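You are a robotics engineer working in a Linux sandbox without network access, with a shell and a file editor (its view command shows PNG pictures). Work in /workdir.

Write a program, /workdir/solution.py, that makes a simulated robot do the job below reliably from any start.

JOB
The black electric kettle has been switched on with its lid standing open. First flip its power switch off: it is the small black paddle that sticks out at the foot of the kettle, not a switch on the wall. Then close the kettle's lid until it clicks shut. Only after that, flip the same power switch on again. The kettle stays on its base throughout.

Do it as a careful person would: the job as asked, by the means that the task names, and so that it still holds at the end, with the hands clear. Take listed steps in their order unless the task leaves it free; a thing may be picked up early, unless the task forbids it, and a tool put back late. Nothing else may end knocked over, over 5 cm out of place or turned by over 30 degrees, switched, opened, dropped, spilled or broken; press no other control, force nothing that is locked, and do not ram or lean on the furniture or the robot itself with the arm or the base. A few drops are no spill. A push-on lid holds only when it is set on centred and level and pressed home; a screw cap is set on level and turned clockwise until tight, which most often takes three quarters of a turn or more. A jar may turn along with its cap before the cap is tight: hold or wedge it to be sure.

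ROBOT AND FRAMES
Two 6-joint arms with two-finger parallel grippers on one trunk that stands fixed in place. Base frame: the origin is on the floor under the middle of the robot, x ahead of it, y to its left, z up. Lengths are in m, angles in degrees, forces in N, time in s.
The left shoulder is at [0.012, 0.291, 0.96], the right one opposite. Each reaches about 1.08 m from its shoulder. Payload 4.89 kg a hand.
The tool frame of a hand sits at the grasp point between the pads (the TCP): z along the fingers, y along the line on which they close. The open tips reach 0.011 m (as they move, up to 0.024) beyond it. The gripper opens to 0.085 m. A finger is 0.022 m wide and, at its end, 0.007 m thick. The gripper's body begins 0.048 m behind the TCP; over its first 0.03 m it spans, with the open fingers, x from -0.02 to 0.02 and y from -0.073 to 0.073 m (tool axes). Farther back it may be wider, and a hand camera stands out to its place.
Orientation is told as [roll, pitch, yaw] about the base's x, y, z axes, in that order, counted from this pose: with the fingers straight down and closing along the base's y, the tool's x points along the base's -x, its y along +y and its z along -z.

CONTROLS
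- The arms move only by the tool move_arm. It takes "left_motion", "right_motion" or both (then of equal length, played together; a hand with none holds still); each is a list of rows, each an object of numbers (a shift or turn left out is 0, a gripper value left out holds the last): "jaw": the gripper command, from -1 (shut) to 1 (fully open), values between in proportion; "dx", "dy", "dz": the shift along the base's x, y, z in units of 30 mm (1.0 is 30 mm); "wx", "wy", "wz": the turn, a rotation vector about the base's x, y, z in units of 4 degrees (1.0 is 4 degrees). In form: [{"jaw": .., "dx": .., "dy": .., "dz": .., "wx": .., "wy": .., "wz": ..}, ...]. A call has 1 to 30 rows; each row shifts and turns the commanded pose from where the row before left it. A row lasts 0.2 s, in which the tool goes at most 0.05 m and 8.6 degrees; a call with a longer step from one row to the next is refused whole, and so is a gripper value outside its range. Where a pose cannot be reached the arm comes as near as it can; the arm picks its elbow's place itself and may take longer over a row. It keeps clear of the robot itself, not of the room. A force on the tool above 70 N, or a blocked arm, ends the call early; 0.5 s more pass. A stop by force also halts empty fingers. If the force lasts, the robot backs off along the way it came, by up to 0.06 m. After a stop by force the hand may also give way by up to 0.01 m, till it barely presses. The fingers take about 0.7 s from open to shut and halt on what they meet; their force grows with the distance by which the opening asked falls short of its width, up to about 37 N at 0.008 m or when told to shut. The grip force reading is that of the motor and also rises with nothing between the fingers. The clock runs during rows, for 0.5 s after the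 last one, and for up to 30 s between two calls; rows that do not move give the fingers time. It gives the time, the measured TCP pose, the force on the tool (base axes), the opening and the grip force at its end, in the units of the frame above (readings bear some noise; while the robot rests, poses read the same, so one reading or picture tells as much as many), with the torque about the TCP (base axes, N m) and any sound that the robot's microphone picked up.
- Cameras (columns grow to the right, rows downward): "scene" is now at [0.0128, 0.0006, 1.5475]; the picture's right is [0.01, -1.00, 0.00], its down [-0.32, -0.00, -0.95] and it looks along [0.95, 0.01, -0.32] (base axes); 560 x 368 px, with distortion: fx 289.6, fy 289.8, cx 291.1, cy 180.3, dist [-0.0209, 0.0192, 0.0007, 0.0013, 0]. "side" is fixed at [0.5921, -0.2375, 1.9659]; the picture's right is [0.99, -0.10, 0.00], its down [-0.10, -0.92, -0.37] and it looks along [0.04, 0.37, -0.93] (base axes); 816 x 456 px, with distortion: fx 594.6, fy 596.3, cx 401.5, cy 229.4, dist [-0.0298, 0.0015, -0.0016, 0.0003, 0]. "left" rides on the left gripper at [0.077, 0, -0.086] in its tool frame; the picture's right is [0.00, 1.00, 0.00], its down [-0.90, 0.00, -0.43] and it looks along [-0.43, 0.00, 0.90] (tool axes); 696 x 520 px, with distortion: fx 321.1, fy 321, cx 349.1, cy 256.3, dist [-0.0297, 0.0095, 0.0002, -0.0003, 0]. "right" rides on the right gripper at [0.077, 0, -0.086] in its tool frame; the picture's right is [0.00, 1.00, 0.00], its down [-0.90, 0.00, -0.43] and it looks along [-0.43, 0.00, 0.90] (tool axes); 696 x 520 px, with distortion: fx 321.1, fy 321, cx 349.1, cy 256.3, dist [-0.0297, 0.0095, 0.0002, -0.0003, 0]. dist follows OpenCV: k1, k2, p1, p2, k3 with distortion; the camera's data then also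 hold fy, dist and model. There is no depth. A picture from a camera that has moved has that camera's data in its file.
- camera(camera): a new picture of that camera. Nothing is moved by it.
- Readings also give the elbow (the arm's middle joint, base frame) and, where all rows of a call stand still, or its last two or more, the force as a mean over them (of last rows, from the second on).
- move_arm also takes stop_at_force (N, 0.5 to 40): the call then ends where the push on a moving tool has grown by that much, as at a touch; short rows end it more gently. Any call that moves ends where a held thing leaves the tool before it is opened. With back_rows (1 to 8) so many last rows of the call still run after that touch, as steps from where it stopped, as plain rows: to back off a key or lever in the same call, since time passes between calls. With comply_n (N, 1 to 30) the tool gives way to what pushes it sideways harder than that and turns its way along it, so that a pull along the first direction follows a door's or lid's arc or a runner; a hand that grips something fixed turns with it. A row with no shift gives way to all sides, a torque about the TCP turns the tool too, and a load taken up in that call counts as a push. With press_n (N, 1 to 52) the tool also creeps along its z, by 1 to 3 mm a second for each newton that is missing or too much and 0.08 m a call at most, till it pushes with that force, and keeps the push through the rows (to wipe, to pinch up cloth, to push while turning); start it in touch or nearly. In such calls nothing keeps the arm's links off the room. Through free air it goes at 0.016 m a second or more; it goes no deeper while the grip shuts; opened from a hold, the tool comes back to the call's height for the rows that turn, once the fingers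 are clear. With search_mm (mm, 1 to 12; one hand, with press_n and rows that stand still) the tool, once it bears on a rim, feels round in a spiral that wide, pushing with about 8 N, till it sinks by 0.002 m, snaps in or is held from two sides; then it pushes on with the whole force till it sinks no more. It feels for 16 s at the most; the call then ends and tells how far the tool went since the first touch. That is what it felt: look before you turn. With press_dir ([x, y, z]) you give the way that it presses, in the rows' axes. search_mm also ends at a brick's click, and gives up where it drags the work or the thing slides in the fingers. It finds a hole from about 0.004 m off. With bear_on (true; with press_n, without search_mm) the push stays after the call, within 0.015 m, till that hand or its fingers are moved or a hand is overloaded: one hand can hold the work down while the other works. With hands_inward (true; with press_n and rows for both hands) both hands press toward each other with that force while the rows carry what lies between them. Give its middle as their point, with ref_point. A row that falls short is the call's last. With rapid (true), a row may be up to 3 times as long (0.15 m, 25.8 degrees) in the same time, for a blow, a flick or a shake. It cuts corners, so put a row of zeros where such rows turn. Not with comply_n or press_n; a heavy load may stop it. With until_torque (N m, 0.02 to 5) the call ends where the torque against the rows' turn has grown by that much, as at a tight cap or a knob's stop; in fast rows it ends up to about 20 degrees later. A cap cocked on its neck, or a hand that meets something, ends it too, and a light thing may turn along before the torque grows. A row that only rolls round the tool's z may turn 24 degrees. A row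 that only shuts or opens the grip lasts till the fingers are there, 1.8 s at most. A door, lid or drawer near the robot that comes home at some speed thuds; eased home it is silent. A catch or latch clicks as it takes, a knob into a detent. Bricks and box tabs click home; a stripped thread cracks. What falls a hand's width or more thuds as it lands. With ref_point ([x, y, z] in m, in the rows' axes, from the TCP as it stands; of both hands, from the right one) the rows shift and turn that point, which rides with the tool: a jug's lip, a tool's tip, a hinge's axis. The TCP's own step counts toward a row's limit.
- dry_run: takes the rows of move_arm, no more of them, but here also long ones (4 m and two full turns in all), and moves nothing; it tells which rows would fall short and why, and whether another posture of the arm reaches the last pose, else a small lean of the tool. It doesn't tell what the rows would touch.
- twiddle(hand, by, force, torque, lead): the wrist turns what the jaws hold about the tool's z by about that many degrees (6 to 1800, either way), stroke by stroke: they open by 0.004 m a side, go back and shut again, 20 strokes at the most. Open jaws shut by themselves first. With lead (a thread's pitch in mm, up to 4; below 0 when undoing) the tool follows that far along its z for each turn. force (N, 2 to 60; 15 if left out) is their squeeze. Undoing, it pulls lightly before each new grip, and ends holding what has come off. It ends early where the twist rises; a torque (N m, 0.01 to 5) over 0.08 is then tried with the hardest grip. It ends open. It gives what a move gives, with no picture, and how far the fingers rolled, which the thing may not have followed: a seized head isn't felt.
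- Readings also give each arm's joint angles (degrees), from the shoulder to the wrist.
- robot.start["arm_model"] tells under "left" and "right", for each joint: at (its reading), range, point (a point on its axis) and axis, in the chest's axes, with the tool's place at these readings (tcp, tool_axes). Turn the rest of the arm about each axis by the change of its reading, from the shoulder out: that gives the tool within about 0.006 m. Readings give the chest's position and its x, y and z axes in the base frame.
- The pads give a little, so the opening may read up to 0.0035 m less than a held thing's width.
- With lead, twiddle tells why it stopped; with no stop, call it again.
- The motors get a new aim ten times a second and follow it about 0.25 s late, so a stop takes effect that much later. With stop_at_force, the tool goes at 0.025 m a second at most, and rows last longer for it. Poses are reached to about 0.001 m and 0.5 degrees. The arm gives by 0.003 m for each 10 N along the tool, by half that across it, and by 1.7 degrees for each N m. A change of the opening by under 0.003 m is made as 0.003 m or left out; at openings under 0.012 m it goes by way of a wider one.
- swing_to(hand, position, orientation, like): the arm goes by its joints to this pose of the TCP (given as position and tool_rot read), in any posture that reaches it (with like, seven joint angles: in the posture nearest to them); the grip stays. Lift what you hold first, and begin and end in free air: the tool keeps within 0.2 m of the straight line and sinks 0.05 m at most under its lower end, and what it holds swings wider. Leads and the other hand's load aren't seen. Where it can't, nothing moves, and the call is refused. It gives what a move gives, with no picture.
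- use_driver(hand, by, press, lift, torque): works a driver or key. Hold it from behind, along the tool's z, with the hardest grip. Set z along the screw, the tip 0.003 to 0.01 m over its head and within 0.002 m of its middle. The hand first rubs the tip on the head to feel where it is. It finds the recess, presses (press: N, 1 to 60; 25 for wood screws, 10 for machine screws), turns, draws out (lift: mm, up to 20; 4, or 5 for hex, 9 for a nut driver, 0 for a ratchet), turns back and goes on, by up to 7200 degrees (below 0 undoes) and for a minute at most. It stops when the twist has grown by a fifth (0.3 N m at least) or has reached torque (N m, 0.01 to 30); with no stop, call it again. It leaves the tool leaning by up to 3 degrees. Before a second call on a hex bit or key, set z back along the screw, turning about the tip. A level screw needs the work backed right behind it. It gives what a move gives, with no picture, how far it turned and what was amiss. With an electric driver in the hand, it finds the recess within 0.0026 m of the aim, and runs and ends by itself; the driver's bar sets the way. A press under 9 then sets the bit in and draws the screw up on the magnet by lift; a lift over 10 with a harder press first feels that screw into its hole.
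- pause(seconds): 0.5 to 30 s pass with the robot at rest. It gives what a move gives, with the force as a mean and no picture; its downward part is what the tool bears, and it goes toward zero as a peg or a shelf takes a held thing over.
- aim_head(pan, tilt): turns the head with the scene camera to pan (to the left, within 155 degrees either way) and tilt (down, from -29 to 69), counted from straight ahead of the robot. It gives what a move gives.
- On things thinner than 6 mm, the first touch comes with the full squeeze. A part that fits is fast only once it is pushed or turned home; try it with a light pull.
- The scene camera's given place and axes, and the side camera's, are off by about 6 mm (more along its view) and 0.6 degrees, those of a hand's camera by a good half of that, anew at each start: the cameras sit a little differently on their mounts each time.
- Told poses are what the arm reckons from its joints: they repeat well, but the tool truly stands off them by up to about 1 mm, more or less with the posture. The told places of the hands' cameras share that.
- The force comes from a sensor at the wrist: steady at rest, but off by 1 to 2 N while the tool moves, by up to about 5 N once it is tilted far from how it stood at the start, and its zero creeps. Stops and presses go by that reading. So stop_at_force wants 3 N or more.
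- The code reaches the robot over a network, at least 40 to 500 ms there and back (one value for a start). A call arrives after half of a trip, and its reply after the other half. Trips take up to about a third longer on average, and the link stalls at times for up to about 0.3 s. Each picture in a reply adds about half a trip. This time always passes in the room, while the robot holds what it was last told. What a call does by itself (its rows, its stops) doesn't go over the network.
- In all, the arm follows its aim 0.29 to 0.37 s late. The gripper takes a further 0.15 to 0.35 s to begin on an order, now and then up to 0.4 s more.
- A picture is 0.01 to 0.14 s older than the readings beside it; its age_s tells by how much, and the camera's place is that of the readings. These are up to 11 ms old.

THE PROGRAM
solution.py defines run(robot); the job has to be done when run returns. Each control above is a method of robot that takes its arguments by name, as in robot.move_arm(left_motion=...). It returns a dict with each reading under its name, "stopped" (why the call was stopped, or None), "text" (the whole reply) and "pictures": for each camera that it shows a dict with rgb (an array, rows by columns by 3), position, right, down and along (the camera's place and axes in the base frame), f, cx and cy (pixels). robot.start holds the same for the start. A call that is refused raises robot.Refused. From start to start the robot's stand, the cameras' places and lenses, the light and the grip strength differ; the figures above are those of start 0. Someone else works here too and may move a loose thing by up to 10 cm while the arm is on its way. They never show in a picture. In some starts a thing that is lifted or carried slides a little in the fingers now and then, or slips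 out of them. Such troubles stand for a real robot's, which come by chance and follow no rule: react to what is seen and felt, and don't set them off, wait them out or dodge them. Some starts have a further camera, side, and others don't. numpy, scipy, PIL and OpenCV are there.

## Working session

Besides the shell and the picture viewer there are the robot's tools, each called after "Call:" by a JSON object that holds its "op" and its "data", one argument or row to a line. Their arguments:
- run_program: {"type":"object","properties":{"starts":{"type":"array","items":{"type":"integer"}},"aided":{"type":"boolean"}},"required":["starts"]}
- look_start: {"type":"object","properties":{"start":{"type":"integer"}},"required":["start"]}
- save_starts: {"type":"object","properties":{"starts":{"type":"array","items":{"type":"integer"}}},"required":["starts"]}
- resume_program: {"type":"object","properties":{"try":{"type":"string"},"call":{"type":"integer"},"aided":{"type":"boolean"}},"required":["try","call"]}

Start 0 reads:
clock: 0.0
left_position: [0.3494, 0.1686, 1.3128]
left_tool_rot: [0.0, 0.0, 0.0]
left_force: [0.0, 0.0, 0.0]
left_torque: [0.0, 0.0, 0.0]
left_width: 0.0851
left_finger_force: 0.0
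left_joint angles: [20.5, -12.2, 0.0, 74.9, 62.8, 90.0, 20.5]
left_elbow: [-0.026, 0.4448, 1.375]
right_position: [0.3441, -0.1789, 1.3129]
right_tool_rot: [0.0, 0.0, 0.0]
right_force: [0.0, 0.0, 0.0]
right_torque: [0.0, 0.0, 0.0]
right_width: 0.0851
right_finger_force: 0.1
right_joint angles: [19.2, -13.6, 0.0, 76.0, 62.4, 90.0, 19.2]
right_elbow: [-0.0368, -0.4461, 1.3731]
chest position: [0.0001, -0.0001, 0.9602]
chest axes: [[1.0, -0.0002, 0.0], [0.0002, 1.0, 0.0], [0.0, 0.0, 1.0]]
head pan, tilt: [0.3, 18.9]
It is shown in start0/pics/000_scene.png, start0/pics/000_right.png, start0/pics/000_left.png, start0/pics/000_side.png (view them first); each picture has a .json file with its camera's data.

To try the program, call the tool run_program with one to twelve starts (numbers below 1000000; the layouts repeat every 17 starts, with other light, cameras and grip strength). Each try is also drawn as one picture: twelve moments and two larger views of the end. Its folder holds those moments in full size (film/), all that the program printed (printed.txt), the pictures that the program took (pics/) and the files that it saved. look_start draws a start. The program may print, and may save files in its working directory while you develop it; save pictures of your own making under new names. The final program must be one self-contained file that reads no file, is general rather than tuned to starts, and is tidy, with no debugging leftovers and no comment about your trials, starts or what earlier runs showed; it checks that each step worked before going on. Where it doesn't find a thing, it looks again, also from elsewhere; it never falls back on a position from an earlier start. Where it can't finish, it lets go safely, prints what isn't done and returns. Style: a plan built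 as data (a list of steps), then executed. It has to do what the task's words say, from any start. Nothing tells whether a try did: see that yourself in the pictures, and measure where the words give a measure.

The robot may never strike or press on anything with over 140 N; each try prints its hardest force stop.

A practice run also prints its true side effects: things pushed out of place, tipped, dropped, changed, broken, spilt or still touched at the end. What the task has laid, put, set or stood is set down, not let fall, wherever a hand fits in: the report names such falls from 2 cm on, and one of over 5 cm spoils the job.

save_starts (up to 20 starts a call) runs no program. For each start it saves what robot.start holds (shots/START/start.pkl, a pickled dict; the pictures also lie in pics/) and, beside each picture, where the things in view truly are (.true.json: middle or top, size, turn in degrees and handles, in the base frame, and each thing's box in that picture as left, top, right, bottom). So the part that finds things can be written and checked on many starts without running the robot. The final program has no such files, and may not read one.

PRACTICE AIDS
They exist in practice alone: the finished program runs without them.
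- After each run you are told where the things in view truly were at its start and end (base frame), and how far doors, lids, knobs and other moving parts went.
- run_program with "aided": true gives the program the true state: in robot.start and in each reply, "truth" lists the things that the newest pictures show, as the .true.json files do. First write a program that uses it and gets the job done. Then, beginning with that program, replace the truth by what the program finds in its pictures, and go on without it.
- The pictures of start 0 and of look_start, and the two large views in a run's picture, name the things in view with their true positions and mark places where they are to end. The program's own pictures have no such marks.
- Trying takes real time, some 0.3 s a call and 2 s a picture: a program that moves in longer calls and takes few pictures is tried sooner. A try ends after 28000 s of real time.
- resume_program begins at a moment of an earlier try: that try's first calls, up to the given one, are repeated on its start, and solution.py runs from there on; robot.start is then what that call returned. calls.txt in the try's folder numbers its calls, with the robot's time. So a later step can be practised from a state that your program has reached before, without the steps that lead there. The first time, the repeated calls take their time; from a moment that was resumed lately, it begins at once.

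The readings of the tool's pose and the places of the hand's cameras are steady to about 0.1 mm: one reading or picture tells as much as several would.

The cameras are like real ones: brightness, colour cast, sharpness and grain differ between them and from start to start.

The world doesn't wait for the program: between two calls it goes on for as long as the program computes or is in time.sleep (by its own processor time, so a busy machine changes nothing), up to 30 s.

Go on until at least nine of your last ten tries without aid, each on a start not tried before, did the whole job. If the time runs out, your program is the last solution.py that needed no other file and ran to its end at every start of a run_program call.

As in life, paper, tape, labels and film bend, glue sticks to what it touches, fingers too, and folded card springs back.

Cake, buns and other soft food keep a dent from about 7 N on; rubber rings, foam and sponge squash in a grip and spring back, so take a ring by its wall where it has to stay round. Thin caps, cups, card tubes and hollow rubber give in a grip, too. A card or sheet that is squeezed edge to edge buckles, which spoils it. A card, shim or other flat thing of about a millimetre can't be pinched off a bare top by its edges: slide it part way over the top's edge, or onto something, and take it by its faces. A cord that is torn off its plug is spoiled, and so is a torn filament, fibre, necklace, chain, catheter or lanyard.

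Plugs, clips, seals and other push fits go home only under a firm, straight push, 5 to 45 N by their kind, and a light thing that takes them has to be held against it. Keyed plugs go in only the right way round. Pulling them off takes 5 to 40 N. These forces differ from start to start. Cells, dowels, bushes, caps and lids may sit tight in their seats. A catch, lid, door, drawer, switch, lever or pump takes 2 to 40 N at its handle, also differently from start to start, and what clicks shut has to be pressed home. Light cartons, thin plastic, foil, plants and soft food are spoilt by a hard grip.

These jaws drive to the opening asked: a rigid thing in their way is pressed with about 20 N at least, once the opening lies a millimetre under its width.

```bash
cd /workdir; ls -laR . | head -50; cat start0/pics/*.json | head -150; nproc; python3 -V
```

```text
.:
total 16
drwxr-xr-x  4 agent agent 4096 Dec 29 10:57 .
drwxr-xr-x 22 root  root  4096 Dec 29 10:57 ..
drwxr-xr-x  2 agent agent 4096 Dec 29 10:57 pics
drwxr-xr-x  3 agent agent 4096 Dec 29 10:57 start0

./pics:
total 8
drwxr-xr-x 2 agent agent 4096 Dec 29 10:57 .
drwxr-xr-x 4 agent agent 4096 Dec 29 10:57 ..

./start0:
total 12
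drwxr-xr-x 3 agent agent 4096 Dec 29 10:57 .
drwxr-xr-x 4 agent agent 4096 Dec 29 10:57 ..
drwxr-xr-x 2 agent agent 4096 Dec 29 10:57 pics

./start0/pics:
total 1576
drwxr-xr-x 2 agent agent   4096 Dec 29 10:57 .
drwxr-xr-x 3 agent agent   4096 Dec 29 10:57 ..
-rw-r--r-- 1 agent agent    270 Jan  1  1970 000_left.json
-rw-r--r-- 1 agent agent 429776 Jan  1  1970 000_left.png
-rw-r--r-- 1 agent agent    274 Jan  1  1970 000_right.json
-rw-r--r-- 1 agent agent 470744 Jan  1  1970 000_right.png
-rw-r--r-- 1 agent agent    271 Jan  1  1970 000_scene.json
-rw-r--r-- 1 agent agent 238687 Jan  1  1970 000_scene.png
-rw-r--r-- 1 agent agent    275 Jan  1  1970 000_side.json
-rw-r--r-- 1 agent agent 444229 Jan  1  1970 000_side.png
{"position": [0.2726, 0.1692, 1.3981], "right": [0.0004, 1.0, -0.0009], "down": [0.903, -0.0, 0.4297], "along": [0.4297, -0.001, -0.903], "f": 321.1, "cx": 349.1, "cy": 256.3, "fy": 321.0, "dist": [-0.0297, 0.0095, 0.0002, -0.0003, 0], "model": "radial", "age_s": 0.021}{"position": [0.2664, -0.1788, 1.3984], "right": [0.0003, 1.0, -0.0005], "down": [0.9026, -0.0, 0.4305], "along": [0.4305, -0.0006, -0.9026], "f": 321.1, "cx": 349.1, "cy": 256.3, "fy": 321.0, "dist": [-0.0297, 0.0095, 0.0002, -0.0003, 0], "model": "radial", "age_s": 0.048}{"position": [0.0128, 0.0006, 1.5475], "right": [0.0057, -1.0, 0.0], "down": [-0.3241, -0.0019, -0.946], "along": [0.946, 0.0054, -0.3242], "f": 289.6, "cx": 291.1, "cy": 180.3, "fy": 289.8, "dist": [-0.0209, 0.0192, 0.0007, 0.0013, 0], "model": "radial", "age_s": 0.041}{"position": [0.5921, -0.2375, 1.9659], "right": [0.9947, -0.1031, 0.0], "down": [-0.0957, -0.9233, -0.372], "along": [0.0384, 0.37, -0.9282], "f": 594.6, "cx": 401.5, "cy": 229.4, "fy": 596.3, "dist": [-0.0298, 0.0015, -0.0016, 0.0003, 0], "model": "radial",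 "age_s": 0.044}2
Python 3.13.15
```

View /workdir/start0/pics/000_scene.png

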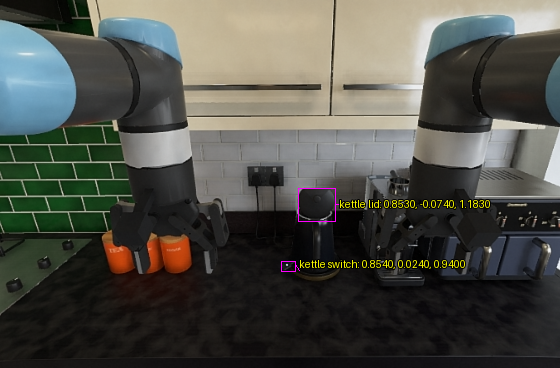

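View /workdir/start0/pics/000_right.png

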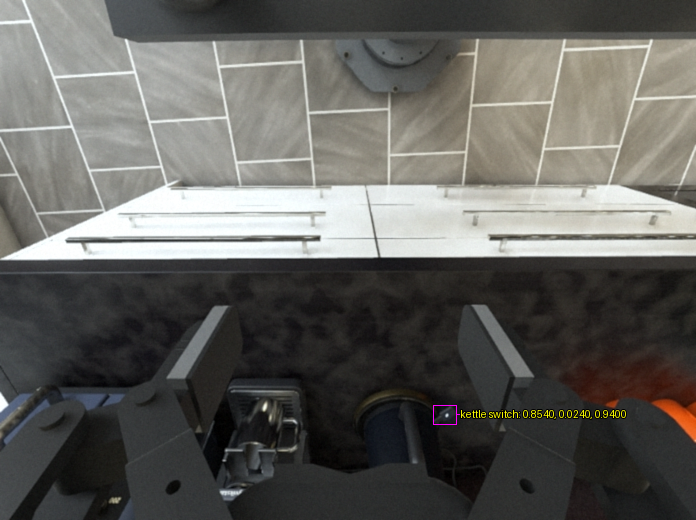

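View /workdir/start0/pics/000_left.png

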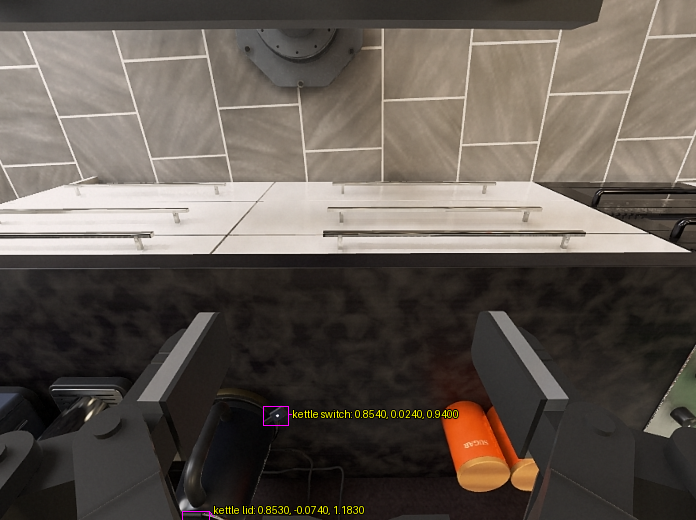

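View /workdir/start0/pics/000_side.png

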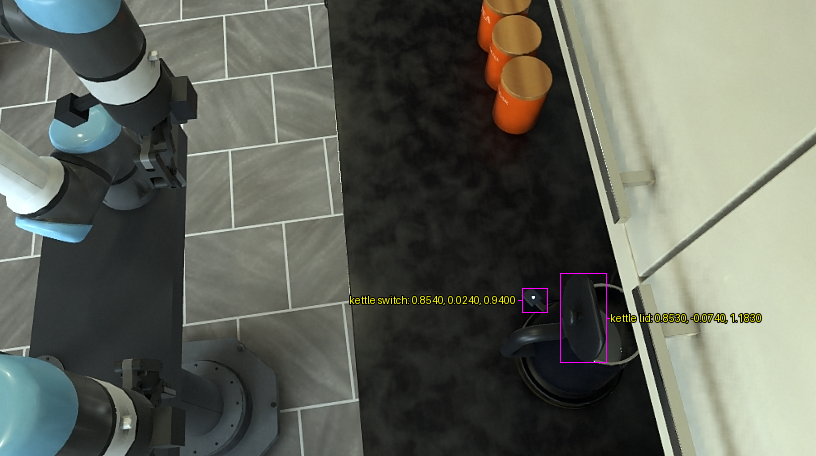

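Call:
{"op": "save_starts", "data": {
  "starts": [0,1,2,3,4,5,6,7,8,9,10,11,12,13,14,15,16]
}}

```text
shots/0: start.pkl, pics/000_scene.true.json, pics/000_right.true.json, pics/000_left.true.json, pics/000_side.true.json
shots/1: start.pkl, pics/000_scene.true.json, pics/000_right.true.json, pics/000_left.true.json, pics/000_side.true.json
shots/2: start.pkl, pics/000_scene.true.json, pics/000_right.true.json, pics/000_left.true.json, pics/000_side.true.json
shots/3: start.pkl, pics/000_scene.true.json, pics/000_right.true.json, pics/000_left.true.json, pics/000_side.true.json
shots/4: start.pkl, pics/000_scene.true.json, pics/000_right.true.json, pics/000_left.true.json, pics/000_side.true.json
shots/5: start.pkl, pics/000_scene.true.json, pics/000_right.true.json, pics/000_left.true.json, pics/000_side.true.json
shots/6: start.pkl, pics/000_scene.true.json, pics/000_right.true.json, pics/000_left.true.json, pics/000_side.true.json
shots/7: start.pkl, pics/000_scene.true.json, pics/000_right.true.json, pics/000_left.true.json, pics/000_side.true.json
shots/8: start.pkl, pics/000_scene.true.json, pics/000_right.true.json, pics/000_left.true.json, pics/000_side.true.json
shots/9: start.pkl, pics/000_scene.true.json, pics/000_right.true.json, pics/000_left.true.json, pics/000_side.true.json
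shots/10: start.pkl, pics/000_scene.true.json, pics/000_right.true.json, pics/000_left.true.json, pics/000_side.true.json
shots/11: start.pkl, pics/000_scene.true.json, pics/000_right.true.json, pics/000_left.true.json, pics/000_side.true.json
shots/12: start.pkl, pics/000_scene.true.json, pics/000_right.true.json, pics/000_left.true.json, pics/000_side.true.json
shots/13: start.pkl, pics/000_scene.true.json, pics/000_right.true.json, pics/000_left.true.json, pics/000_side.true.json
shots/14: start.pkl, pics/000_scene.true.json, pics/000_right.true.json, pics/000_left.true.json, pics/000_side.true.json
shots/15: start.pkl, pics/000_scene.true.json, pics/000_right.true.json, pics/000_left.true.json, pics/000_side.true.json
shots/16: start.pkl, pics/000_scene.true.json, pics/000_right.true.json, pics/000_left.true.json, pics/000_side.true.json
```

Call:
{"op": "look_start", "data": {
  "start": 1
}}

```text
clock: 0.0
left_position: [0.3657, 0.1313, 1.3136]
left_tool_rot: [-0.2, -0.2, 0.1]
left_force: [0.0, 0.0, 0.0]
left_torque: [0.0, 0.0, 0.0]
left_width: 0.0851
left_finger_force: 0.1
left_joint angles: [24.7, -7.3, 0.0, 71.0, 64.0, 89.9, 24.8]
left_elbow: [0.0079, 0.4361, 1.3819]
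right_position: [0.3367, -0.194, 1.3429]
right_tool_rot: [0.0, 0.0, -0.1]
right_force: [0.0, 0.0, 0.0]
right_torque: [0.0, 0.0, 0.0]
right_width: 0.0851
right_finger_force: 0.2
right_joint angles: [17.2, -13.4, 0.0, 70.8, 57.3, 90.0, 17.3]
right_elbow: [-0.0361, -0.4429, 1.3728]
chest position: [-0.0001, 0.0, 0.9601]
chest axes: [[1.0, -0.0002, 0.0], [0.0002, 1.0, 0.0], [0.0, 0.0, 1.0]]
head pan, tilt: [0.0, 40.5]
pictures: runs/002_start1/pics/000_scene.png, runs/002_start1/pics/000_right.png, runs/002_start1/pics/000_left.png, runs/002_start1/pics/000_side.png
```

```bash
cd /workdir; ls shots/0 shots/0/pics; cat shots/0/pics/000_scene.true.json; echo; python3 -c "
import pickle
s=pickle.load(open('shots/0/start.pkl','rb'))
for k,v in s.items():
    if k=='pictures':
        for c,p in v.items(): print(c,{a:(b if a!='rgb' else b.shape) for a,b in p.items()})
    else: print(k,repr(v))
"
python3 - <<'E'
import json,pickle
for i in range(17):
    t=json.load(open(f'shots/{i}/pics/000_scene.true.json'))
    s=pickle.load(open(f'shots/{i}/start.pkl','rb'))
    print(i,json.dumps(t)[:600], s['head pan, tilt'] if 'head pan, tilt' in s else None, s['chest position'] if 'chest position' in s else None)
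E
```

```text
shots/0:
pics
start.pkl

shots/0/pics:
000_left.json
000_left.png
000_left.true.json
000_right.json
000_right.png
000_right.true.json
000_scene.json
000_scene.png
000_scene.true.json
000_side.json
000_side.png
000_side.true.json
{"time_s": 0.0, "things": [{"name": "kettle switch", "centre": [0.854, 0.024, 0.94], "handles": [[0.851, 0.029, 0.942]], "moves": "turns", "axis": [-0.87, -0.5, -0.01], "pivot": [0.873, -0.009, 0.949], "now": 14.0, "shut_open": [0.0, 14.0], "box": [281, 261, 295, 271]}, {"name": "kettle lid", "centre": [0.853, -0.074, 1.183], "handles": [[0.832, -0.074, 1.202]], "moves": "turns", "axis": [0.0, -1.0, -0.01], "pivot": [0.845, -0.073, 1.125], "now": 81.9, "shut_open": [0.0, 82.0], "box": [298, 188, 335, 221]}]}
stopped None
text 'clock: 0.0\nleft_position: [0.3494, 0.1686, 1.3128]\nleft_tool_rot: [0.0, 0.0, 0.0]\nleft_force: [0.0, 0.0, 0.0]\nleft_torque: [0.0, 0.0, 0.0]\nleft_width: 0.0851\nleft_finger_force: 0.0\nleft_joint angles: [20.5, -12.2, 0.0, 74.9, 62.8, 90.0, 20.5]\nleft_elbow: [-0.026, 0.4448, 1.375]\nright_position: [0.3441, -0.1789, 1.3129]\nright_tool_rot: [0.0, 0.0, 0.0]\nright_force: [0.0, 0.0, 0.0]\nright_torque: [0.0, 0.0, 0.0]\nright_width: 0.0851\nright_finger_force: 0.1\nright_joint angles: [19.2, -13.6, 0.0, 76.0, 62.4, 90.0, 19.2]\nright_elbow: [-0.0368, -0.4461, 1.3731]\nchest position: [0.0001, -0.0001, 0.9602]\nchest axes: [[1.0, -0.0002, 0.0], [0.0002, 1.0, 0.0], [0.0, 0.0, 1.0]]\nhead pan, tilt: [0.3, 18.9]'
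clock 0.0
left_position [0.3494, 0.1686, 1.3128]
left_tool_rot [0.0, 0.0, 0.0]
left_force [0.0, 0.0, 0.0]
left_torque [0.0, 0.0, 0.0]
left_width 0.0851
left_finger_force 0.0
left_joint angles [20.5, -12.2, 0.0, 74.9, 62.8, 90.0, 20.5]
left_elbow [-0.026, 0.4448, 1.375]
right_position [0.3441, -0.1789, 1.3129]
right_tool_rot [0.0, 0.0, 0.0]
right_force [0.0, 0.0, 0.0]
right_torque [0.0, 0.0, 0.0]
right_width 0.0851
right_finger_force 0.1
right_joint angles [19.2, -13.6, 0.0, 76.0, 62.4, 90.0, 19.2]
right_elbow [-0.0368, -0.4461, 1.3731]
chest position [0.0001, -0.0001, 0.9602]
chest axes [[1.0, -0.0002, 0.0], [0.0002, 1.0, 0.0], [0.0, 0.0, 1.0]]
head pan, tilt [0.3, 18.9]
scene {'position': array([1.2800e-02, 6.0000e-04, 1.5475e+00]), 'right': array([ 0.0057, -1.    ,  0.    ]), 'down': array([-0.3241, -0.0019, -0.946 ]), 'along': array([ 0.946 ,  0.0054, -0.3242]), 'f': 289.6, 'cx': 291.1, 'cy': 180.3, 'fy': 289.8, 'dist': array([-0.0209,  0.0192,  0.0007,  0.0013,  0.    ]), 'model': 'radial', 'age_s': 0.041, 'rgb': (368, 560, 3)}
right {'position': array([ 0.2664, -0.1788,  1.3984]), 'right': array([ 3.e-04,  1.e+00, -5.e-04]), 'down': array([ 0.9026, -0.    ,  0.4305]), 'along': array([ 4.305e-01, -6.000e-04, -9.026e-01]), 'f': 321.1, 'cx': 349.1, 'cy': 256.3, 'fy': 321.0, 'dist': array([-0.0297,  0.0095,  0.0002, -0.0003,  0.    ]), 'model': 'radial', 'age_s': 0.048, 'rgb': (520, 696, 3)}
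left {'position': array([0.2726, 0.1692, 1.3981]), 'right': array([ 4.e-04,  1.e+00, -9.e-04]), 'down': array([ 0.903 , -0.    ,  0.4297]), 'along': array([ 0.4297, -0.001 , -0.903 ]), 'f': 321.1, 'cx': 349.1, 'cy': 256.3, 'fy': 321.0, 'dist': array([-0.0297,  0.0095,  0.0002, -0.0003,  0.    ]), 'model': 'radial', 'age_s': 0.021, 'rgb': (520, 696, 3)}
side {'position': array([ 0.5921, -0.2375,  1.9659]), 'right': array([ 0.9947, -0.1031,  0.    ]), 'down': array([-0.0957, -0.9233, -0.372 ]), 'along': array([ 0.0384,  0.37  , -0.9282]), 'f': 594.6, 'cx': 401.5, 'cy': 229.4, 'fy': 596.3, 'dist': array([-0.0298,  0.0015, -0.0016,  0.0003,  0.    ]), 'model': 'radial', 'age_s': 0.044, 'rgb': (456, 816, 3)}
arm_model {'left': {'at': [20.51, -12.15, 0.0, 74.94, 62.77, 90.01, 20.49], 'range': [[-170.0, 170.0], [-95.0, 112.0], [0.0, 0.0], [2.0, 164.0], [-66.0, 273.0], [-170.0, 170.0], [-175.0, 175.0]], 'point': [[0.06, 0.42, 0.0], [0.0117, 0.2907, 0.0], [0.0117, 0.2907, 0.0], [-0.0262, 0.4448, 0.4155], [0.3003, 0.3227, 0.5947], [0.2558, 0.2037, 0.5947], [0.3495, 0.1687, 0.4947]], 'axis': [[0.0, 0.0, -1.0], [0.3503, 0.9366, 0.0], [0.0, 0.0, 0.0], [0.3503, 0.9366, 0.0], [-0.3503, -0.9366, 0.0], [0.9366, -0.3503, -0.0004], [0.0002, -0.0004, 1.0]], 'slides': [False, False, False, False, False, False, False], 'tcp': [0.3494, 0.1688, 0.3526], 'tool_axes': [[-1.0, 0.0003, 0.0002], [0.0003, 1.0, 0.0004], [-0.0002, 0.0004, -1.0]]}, 'right': {'at': [19.22, -13.59, 0.0, 75.99, 62.45, 89.99, 19.23], 'range': [[-170.0, 170.0], [-95.0, 112.0], [0.0, 0.0], [2.0, 164.0], [-66.0, 273.0], [-170.0, 170.0], [-175.0, 175.0]], 'point': [[0.06, -0.42, 0.0], [0.0146, -0.2897, 0.0], [0.0146, -0.2897, 0.0], [-0.0366, -0.4463, 0.4131], [0.2914, -0.3319, 0.5947], [0.2496, -0.212, 0.5947], [0.3441, -0.179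, 0.4948]], 'axis': [[0.0, 0.0, 1.0], [-0.3293, 0.9442, 0.0], [0.0, 0.0, 0.0], [-0.3293, 0.9442, 0.0], [0.3293, -0.9442, 0.0], [-0.9442, -0.3293, -0.0008], [0.0007, 0.0004, -1.0]], 'slides': [False, False, False, False, False, False, False], 'tcp': [0.3442, -0.179, 0.3527], 'tool_axes': [[-1.0, 0.0002, -0.0007], [0.0002, 1.0, 0.0004], [0.0007, 0.0004, -1.0]]}}
0 {"time_s": 0.0, "things": [{"name": "kettle switch", "centre": [0.854, 0.024, 0.94], "handles": [[0.851, 0.029, 0.942]], "moves": "turns", "axis": [-0.87, -0.5, -0.01], "pivot": [0.873, -0.009, 0.949], "now": 14.0, "shut_open": [0.0, 14.0], "box": [281, 261, 295, 271]}, {"name": "kettle lid", "centre": [0.853, -0.074, 1.183], "handles": [[0.832, -0.074, 1.202]], "moves": "turns", "axis": [0.0, -1.0, -0.01], "pivot": [0.845, -0.073, 1.125], "now": 81.9, "shut_open": [0.0, 82.0], "box": [298, 188, 335, 221]}]} [0.3, 18.9] [0.0001, -0.0001, 0.9602]
1 {"time_s": 0.0, "things": [{"name": "kettle switch", "centre": [0.754, 0.024, 0.94], "handles": [[0.751, 0.029, 0.942]], "moves": "turns", "axis": [-0.87, -0.5, -0.01], "pivot": [0.773, -0.009, 0.949], "now": 14.0, "shut_open": [0.0, 14.0], "box": [282, 163, 294, 172]}, {"name": "kettle lid", "centre": [0.753, -0.074, 1.183], "handles": [[0.732, -0.074, 1.202]], "moves": "turns", "axis": [0.0, -1.0, -0.01], "pivot": [0.745, -0.073, 1.125], "now": 81.9, "shut_open": [0.0, 82.0], "box": [297, 98, 331, 129]}, {"name": "espresso machine power button", "centre": [0.676, -0.311, 1.162], "handles": [ [0.0, 40.5] [-0.0001, 0.0, 0.9601]
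2 {"time_s": 0.0, "things": [{"name": "kettle switch", "centre": [0.804, 0.024, 0.94], "handles": [[0.801, 0.029, 0.942]], "moves": "turns", "axis": [-0.87, -0.5, -0.01], "pivot": [0.823, -0.009, 0.949], "now": 14.0, "shut_open": [0.0, 14.0], "box": [251, 162, 263, 172]}, {"name": "kettle lid", "centre": [0.803, -0.074, 1.183], "handles": [[0.782, -0.074, 1.202]], "moves": "turns", "axis": [0.0, -1.0, -0.01], "pivot": [0.795, -0.073, 1.125], "now": 81.9, "shut_open": [0.0, 82.0], "box": [261, 88, 298, 123]}, {"name": "espresso machine power button", "centre": [0.726, -0.311, 1.162], "handles": [ [-6.7, 38.9] [-0.0, -0.0, 0.96]
3 {"time_s": 0.0, "things": [{"name": "kettle switch", "centre": [0.854, 0.024, 0.94], "handles": [[0.851, 0.029, 0.942]], "moves": "turns", "axis": [-0.87, -0.5, -0.01], "pivot": [0.873, -0.009, 0.949], "now": 14.0, "shut_open": [0.0, 14.0], "box": [259, 163, 271, 171]}, {"name": "kettle lid", "centre": [0.853, -0.074, 1.183], "handles": [[0.832, -0.074, 1.202]], "moves": "turns", "axis": [0.0, -1.0, -0.01], "pivot": [0.845, -0.073, 1.125], "now": 81.9, "shut_open": [0.0, 82.0], "box": [270, 94, 304, 126]}]} [-4.8, 37.1] [-0.0002, -0.0, 0.9601]
4 {"time_s": 0.0, "things": [{"name": "kettle switch", "centre": [0.754, 0.024, 0.94], "handles": [[0.751, 0.029, 0.942]], "moves": "turns", "axis": [-0.87, -0.5, -0.01], "pivot": [0.773, -0.009, 0.949], "now": 14.0, "shut_open": [0.0, 14.0], "box": [255, 219, 270, 230]}, {"name": "kettle lid", "centre": [0.753, -0.074, 1.183], "handles": [[0.732, -0.074, 1.202]], "moves": "turns", "axis": [0.0, -1.0, -0.01], "pivot": [0.745, -0.073, 1.125], "now": 81.9, "shut_open": [0.0, 82.0], "box": [269, 142, 310, 178]}, {"name": "espresso machine power button", "centre": [0.676, -0.311, 1.162], "handles":  [-5.8, 29.6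] [-0.0001, 0.0001, 0.9601]
5 {"time_s": 0.0, "things": [{"name": "kettle switch", "centre": [0.804, 0.024, 0.94], "handles": [[0.801, 0.029, 0.942]], "moves": "turns", "axis": [-0.87, -0.5, -0.01], "pivot": [0.823, -0.009, 0.949], "now": 14.0, "shut_open": [0.0, 14.0], "box": [284, 223, 295, 230]}, {"name": "kettle lid", "centre": [0.803, -0.074, 1.183], "handles": [[0.782, -0.074, 1.202]], "moves": "turns", "axis": [0.0, -1.0, -0.01], "pivot": [0.795, -0.073, 1.125], "now": 81.9, "shut_open": [0.0, 82.0], "box": [298, 166, 327, 193]}, {"name": "espresso machine power button", "centre": [0.726, -0.311, 1.162], "handles":  [1.2, 25.3] [0.0, -0.0, 0.96]
6 {"time_s": 0.0, "things": [{"name": "kettle switch", "centre": [0.854, 0.024, 0.94], "handles": [[0.851, 0.029, 0.942]], "moves": "turns", "axis": [-0.87, -0.5, -0.01], "pivot": [0.873, -0.009, 0.949], "now": 14.0, "shut_open": [0.0, 14.0], "box": [219, 210, 233, 220]}, {"name": "kettle lid", "centre": [0.853, -0.074, 1.183], "handles": [[0.832, -0.074, 1.202]], "moves": "turns", "axis": [0.0, -1.0, -0.01], "pivot": [0.845, -0.073, 1.125], "now": 81.9, "shut_open": [0.0, 82.0], "box": [228, 132, 267, 167]}]} [-12.6, 30.3] [0.0001, -0.0001, 0.9601]
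7 {"time_s": 0.0, "things": [{"name": "kettle switch", "centre": [0.754, 0.024, 0.94], "handles": [[0.751, 0.029, 0.942]], "moves": "turns", "axis": [-0.87, -0.5, -0.01], "pivot": [0.773, -0.009, 0.949], "now": 14.0, "shut_open": [0.0, 14.0], "box": [236, 214, 249, 225]}, {"name": "kettle lid", "centre": [0.753, -0.074, 1.183], "handles": [[0.732, -0.074, 1.202]], "moves": "turns", "axis": [0.0, -1.0, -0.01], "pivot": [0.745, -0.073, 1.125], "now": 81.9, "shut_open": [0.0, 82.0], "box": [246, 141, 284, 175]}, {"name": "espresso machine power button", "centre": [0.676, -0.311, 1.162], "handles":  [-9.5, 30.1] [-0.0001, 0.0001, 0.9601]
8 {"time_s": 0.0, "things": [{"name": "kettle switch", "centre": [0.804, 0.024, 0.94], "handles": [[0.801, 0.029, 0.942]], "moves": "turns", "axis": [-0.87, -0.5, -0.01], "pivot": [0.823, -0.009, 0.949], "now": 14.0, "shut_open": [0.0, 14.0], "box": [331, 190, 342, 196]}, {"name": "kettle lid", "centre": [0.803, -0.074, 1.183], "handles": [[0.782, -0.074, 1.202]], "moves": "turns", "axis": [0.0, -1.0, -0.01], "pivot": [0.795, -0.073, 1.125], "now": 81.9, "shut_open": [0.0, 82.0], "box": [353, 134, 385, 162]}, {"name": "espresso machine power button", "centre": [0.726, -0.311, 1.162], "handles":  [15.0, 34.1] [-0.0, 0.0001, 0.9601]
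9 {"time_s": 0.0, "things": [{"name": "kettle switch", "centre": [0.854, 0.024, 0.94], "handles": [[0.851, 0.029, 0.942]], "moves": "turns", "axis": [-0.87, -0.5, -0.01], "pivot": [0.873, -0.009, 0.949], "now": 14.0, "shut_open": [0.0, 14.0], "box": [268, 242, 280, 252]}, {"name": "kettle lid", "centre": [0.853, -0.074, 1.183], "handles": [[0.832, -0.074, 1.202]], "moves": "turns", "axis": [0.0, -1.0, -0.01], "pivot": [0.845, -0.073, 1.125], "now": 81.9, "shut_open": [0.0, 82.0], "box": [282, 174, 317, 204]}]} [-2.3, 21.8] [-0.0001, -0.0001, 0.9601]
10 {"time_s": 0.0, "things": [{"name": "kettle switch", "centre": [0.754, 0.024, 0.94], "handles": [[0.751, 0.029, 0.942]], "moves": "turns", "axis": [-0.87, -0.5, -0.01], "pivot": [0.773, -0.009, 0.949], "now": 14.0, "shut_open": [0.0, 14.0], "box": [301, 243, 316, 253]}, {"name": "kettle lid", "centre": [0.753, -0.074, 1.183], "handles": [[0.732, -0.074, 1.202]], "moves": "turns", "axis": [0.0, -1.0, -0.01], "pivot": [0.745, -0.073, 1.125], "now": 81.9, "shut_open": [0.0, 82.0], "box": [321, 169, 362, 204]}, {"name": "espresso machine power button", "centre": [0.676, -0.311, 1.162], "handles":  [4.8, 25.2] [0.0001, -0.0, 0.9602]
11 {"time_s": 0.0, "things": [{"name": "kettle switch", "centre": [0.804, 0.024, 0.94], "handles": [[0.801, 0.029, 0.942]], "moves": "turns", "axis": [-0.87, -0.5, -0.01], "pivot": [0.823, -0.009, 0.949], "now": 14.0, "shut_open": [0.0, 14.0], "box": [324, 167, 338, 175]}, {"name": "kettle lid", "centre": [0.803, -0.074, 1.183], "handles": [[0.782, -0.074, 1.202]], "moves": "turns", "axis": [0.0, -1.0, -0.01], "pivot": [0.795, -0.073, 1.125], "now": 81.9, "shut_open": [0.0, 82.0], "box": [348, 91, 390, 128]}, {"name": "espresso machine power button", "centre": [0.726, -0.311, 1.162], "handles": [ [10.1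, 37.4] [0.0001, -0.0, 0.9599]
12 {"time_s": 0.0, "things": [{"name": "kettle switch", "centre": [0.854, 0.024, 0.94], "handles": [[0.851, 0.029, 0.942]], "moves": "turns", "axis": [-0.87, -0.5, -0.01], "pivot": [0.873, -0.009, 0.949], "now": 14.0, "shut_open": [0.0, 14.0], "box": [276, 199, 287, 207]}, {"name": "kettle lid", "centre": [0.853, -0.074, 1.183], "handles": [[0.832, -0.074, 1.202]], "moves": "turns", "axis": [0.0, -1.0, -0.01], "pivot": [0.845, -0.073, 1.125], "now": 81.9, "shut_open": [0.0, 82.0], "box": [289, 140, 318, 167]}]} [-2.0, 29.5] [-0.0001, 0.0001, 0.9599]
13 {"time_s": 0.0, "things": [{"name": "kettle switch", "centre": [0.754, 0.024, 0.94], "handles": [[0.751, 0.029, 0.942]], "moves": "turns", "axis": [-0.87, -0.5, -0.01], "pivot": [0.773, -0.009, 0.949], "now": 14.0, "shut_open": [0.0, 14.0], "box": [225, 201, 239, 213]}, {"name": "kettle lid", "centre": [0.753, -0.074, 1.183], "handles": [[0.732, -0.074, 1.202]], "moves": "turns", "axis": [0.0, -1.0, -0.01], "pivot": [0.745, -0.073, 1.125], "now": 81.9, "shut_open": [0.0, 82.0], "box": [232, 124, 272, 160]}, {"name": "espresso machine power button", "centre": [0.676, -0.311, 1.162], "handles":  [-12.7, 32.7] [0.0001, -0.0, 0.9599]
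14 {"time_s": 0.0, "things": [{"name": "kettle switch", "centre": [0.804, 0.024, 0.94], "handles": [[0.801, 0.029, 0.942]], "moves": "turns", "axis": [-0.87, -0.5, -0.01], "pivot": [0.823, -0.009, 0.949], "now": 14.0, "shut_open": [0.0, 14.0], "box": [335, 205, 351, 214]}, {"name": "kettle lid", "centre": [0.803, -0.074, 1.183], "handles": [[0.782, -0.074, 1.202]], "moves": "turns", "axis": [0.0, -1.0, -0.01], "pivot": [0.795, -0.073, 1.125], "now": 81.9, "shut_open": [0.0, 82.0], "box": [362, 123, 408, 164]}]} [11.8, 31.4] [0.0001, 0.0001, 0.9601]
15 {"time_s": 0.0, "things": [{"name": "kettle switch", "centre": [0.804, 0.024, 0.94], "handles": [[0.801, 0.029, 0.942]], "moves": "turns", "axis": [-0.87, -0.5, -0.01], "pivot": [0.823, -0.009, 0.949], "now": 14.0, "shut_open": [0.0, 14.0], "box": [262, 230, 275, 238]}, {"name": "kettle lid", "centre": [0.803, -0.074, 1.183], "handles": [[0.782, -0.074, 1.202]], "moves": "turns", "axis": [0.0, -1.0, -0.01], "pivot": [0.795, -0.073, 1.125], "now": 81.9, "shut_open": [0.0, 82.0], "box": [275, 168, 306, 196]}, {"name": "espresso machine power button", "centre": [0.726, -0.311, 1.162], "handles":  [-5.1, 23.7] [-0.0, -0.0, 0.9598]
16 {"time_s": 0.0, "things": [{"name": "kettle switch", "centre": [0.804, 0.024, 0.94], "handles": [[0.801, 0.029, 0.942]], "moves": "turns", "axis": [-0.87, -0.5, -0.01], "pivot": [0.823, -0.009, 0.949], "now": 14.0, "shut_open": [0.0, 14.0], "box": [220, 166, 234, 177]}, {"name": "kettle lid", "centre": [0.803, -0.074, 1.183], "handles": [[0.782, -0.074, 1.202]], "moves": "turns", "axis": [0.0, -1.0, -0.01], "pivot": [0.795, -0.073, 1.125], "now": 81.9, "shut_open": [0.0, 82.0], "box": [226, 84, 268, 123]}]} [-12.7, 38.4] [-0.0, -0.0001, 0.9599]
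```

Call:
{"op": "save_starts", "data": {
  "starts": [17,18,19,20,100,101,102,103,1000,1001,5002,5003,77777,123456,234567,345678,456789,567890,678901,999999]
}}

```text
shots/17: start.pkl, pics/000_scene.true.json, pics/000_right.true.json, pics/000_left.true.json, pics/000_side.true.json
shots/18: start.pkl, pics/000_scene.true.json, pics/000_right.true.json, pics/000_left.true.json, pics/000_side.true.json
shots/19: start.pkl, pics/000_scene.true.json, pics/000_right.true.json, pics/000_left.true.json, pics/000_side.true.json
shots/20: start.pkl, pics/000_scene.true.json, pics/000_right.true.json, pics/000_left.true.json, pics/000_side.true.json
shots/100: start.pkl, pics/000_scene.true.json, pics/000_right.true.json, pics/000_left.true.json, pics/000_side.true.json
shots/101: start.pkl, pics/000_scene.true.json, pics/000_right.true.json, pics/000_left.true.json, pics/000_side.true.json
shots/102: start.pkl, pics/000_scene.true.json, pics/000_right.true.json, pics/000_left.true.json, pics/000_side.true.json
shots/103: start.pkl, pics/000_scene.true.json, pics/000_right.true.json, pics/000_left.true.json, pics/000_side.true.json
shots/1000: start.pkl, pics/000_scene.true.json, pics/000_right.true.json, pics/000_left.true.json, pics/000_side.true.json
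shots/1001: start.pkl, pics/000_scene.true.json, pics/000_right.true.json, pics/000_left.true.json, pics/000_side.true.json
shots/5002: start.pkl, pics/000_scene.true.json, pics/000_right.true.json, pics/000_left.true.json, pics/000_side.true.json
shots/5003: start.pkl, pics/000_scene.true.json, pics/000_right.true.json, pics/000_left.true.json, pics/000_side.true.json
shots/77777: start.pkl, pics/000_scene.true.json, pics/000_right.true.json, pics/000_left.true.json, pics/000_side.true.json
shots/123456: start.pkl, pics/000_scene.true.json, pics/000_right.true.json, pics/000_left.true.json, pics/000_side.true.json
shots/234567: start.pkl, pics/000_scene.true.json, pics/000_right.true.json, pics/000_left.true.json, pics/000_side.true.json
shots/345678: start.pkl, pics/000_scene.true.json, pics/000_right.true.json, pics/000_left.true.json, pics/000_side.true.json
shots/456789: start.pkl, pics/000_scene.true.json, pics/000_right.true.json, pics/000_left.true.json, pics/000_side.true.json
shots/567890: start.pkl, pics/000_scene.true.json, pics/000_right.true.json, pics/000_left.true.json, pics/000_side.true.json
shots/678901: start.pkl, pics/000_scene.true.json, pics/000_right.true.json, pics/000_left.true.json, pics/000_side.true.json
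shots/999999: start.pkl, pics/000_scene.true.json, pics/000_right.true.json, pics/000_left.true.json, pics/000_side.true.json
```

```bash
cd /workdir; cat shots/1/pics/000_scene.true.json; echo; cat shots/1/pics/000_side.true.json; echo; python3 - <<'E'
from PIL import Image
ims=[Image.open(f'shots/{i}/pics/000_scene.png') for i in range(17)]
print([im.size for im in ims])
W=Image.new('RGB',(560*3,368*3))
for k,im in enumerate(ims[:9]): W.paste(im,((k%3)*560,(k//3)*368))
W.save('pics/m1.png')
E
```

```text
{"time_s": 0.0, "things": [{"name": "kettle switch", "centre": [0.754, 0.024, 0.94], "handles": [[0.751, 0.029, 0.942]], "moves": "turns", "axis": [-0.87, -0.5, -0.01], "pivot": [0.773, -0.009, 0.949], "now": 14.0, "shut_open": [0.0, 14.0], "box": [282, 163, 294, 172]}, {"name": "kettle lid", "centre": [0.753, -0.074, 1.183], "handles": [[0.732, -0.074, 1.202]], "moves": "turns", "axis": [0.0, -1.0, -0.01], "pivot": [0.745, -0.073, 1.125], "now": 81.9, "shut_open": [0.0, 82.0], "box": [297, 98, 331, 129]}, {"name": "espresso machine power button", "centre": [0.676, -0.311, 1.162], "handles": [[0.673, -0.311, 1.162]], "moves": "slides", "axis": [1.0, 0.0, 0.0], "now": -0.0, "shut_open": [0.0, 0.003]}, {"name": "espresso machine single shot button", "centre": [0.676, -0.353, 1.162], "handles": [[0.673, -0.353, 1.162]], "moves": "slides", "axis": [1.0, 0.0, 0.0], "now": -0.0, "shut_open": [0.0, 0.003], "box": [399, 126, 405, 131]}, {"name": "espresso machine double shot button", "centre": [0.676, -0.395, 1.162], "handles": [[0.673, -0.395, 1.162]], "moves": "slides", "axis": [1.0, 0.0, 0.0], "now": -0.0, "shut_open": [0.0, 0.003], "box": [412, 126, 418, 131]}]}
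{"time_s": 0.0, "things": [{"name": "kettle switch", "centre": [0.754, 0.024, 0.94], "handles": [[0.751, 0.029, 0.942]], "moves": "turns", "axis": [-0.87, -0.5, -0.01], "pivot": [0.773, -0.009, 0.949], "now": 14.0, "shut_open": [0.0, 14.0], "box": [313, 232, 330, 261]}, {"name": "kettle lid", "centre": [0.753, -0.074, 1.183], "handles": [[0.732, -0.074, 1.202]], "moves": "turns", "axis": [0.0, -1.0, -0.01], "pivot": [0.745, -0.073, 1.125], "now": 81.9, "shut_open": [0.0, 82.0], "box": [317, 105, 377, 179]}, {"name": "espresso machine power button", "centre": [0.676, -0.311, 1.162], "handles": [[0.673, -0.311, 1.162]], "moves": "slides", "axis": [1.0, 0.0, 0.0], "now": -0.0, "shut_open": [0.0, 0.003], "box": [489, 71, 498, 83]}, {"name": "espresso machine single shot button", "centre": [0.676, -0.353, 1.162], "handles": [[0.673, -0.353, 1.162]], "moves": "slides", "axis": [1.0, 0.0, 0.0], "now": -0.0, "shut_open": [0.0, 0.003], "box": [505, 55, 515, 66]}, {"name": "espresso machine double shot button", "centre": [0.676, -0.395, 1.162], "handles": [[0.673, -0.395, 1.162]], "moves": "slides", "axis": [1.0, 0.0, 0.0], "now": -0.0, "shut_open": [0.0, 0.003], "box": [522, 38, 531, 50]}]}
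[(560, 368), (560, 368), (560, 368), (560, 368), (560, 368), (560, 368), (560, 368), (560, 368), (560, 368), (560, 368), (560, 368), (560, 368), (560, 368), (560, 368), (560, 368), (560, 368), (560, 368)]
```

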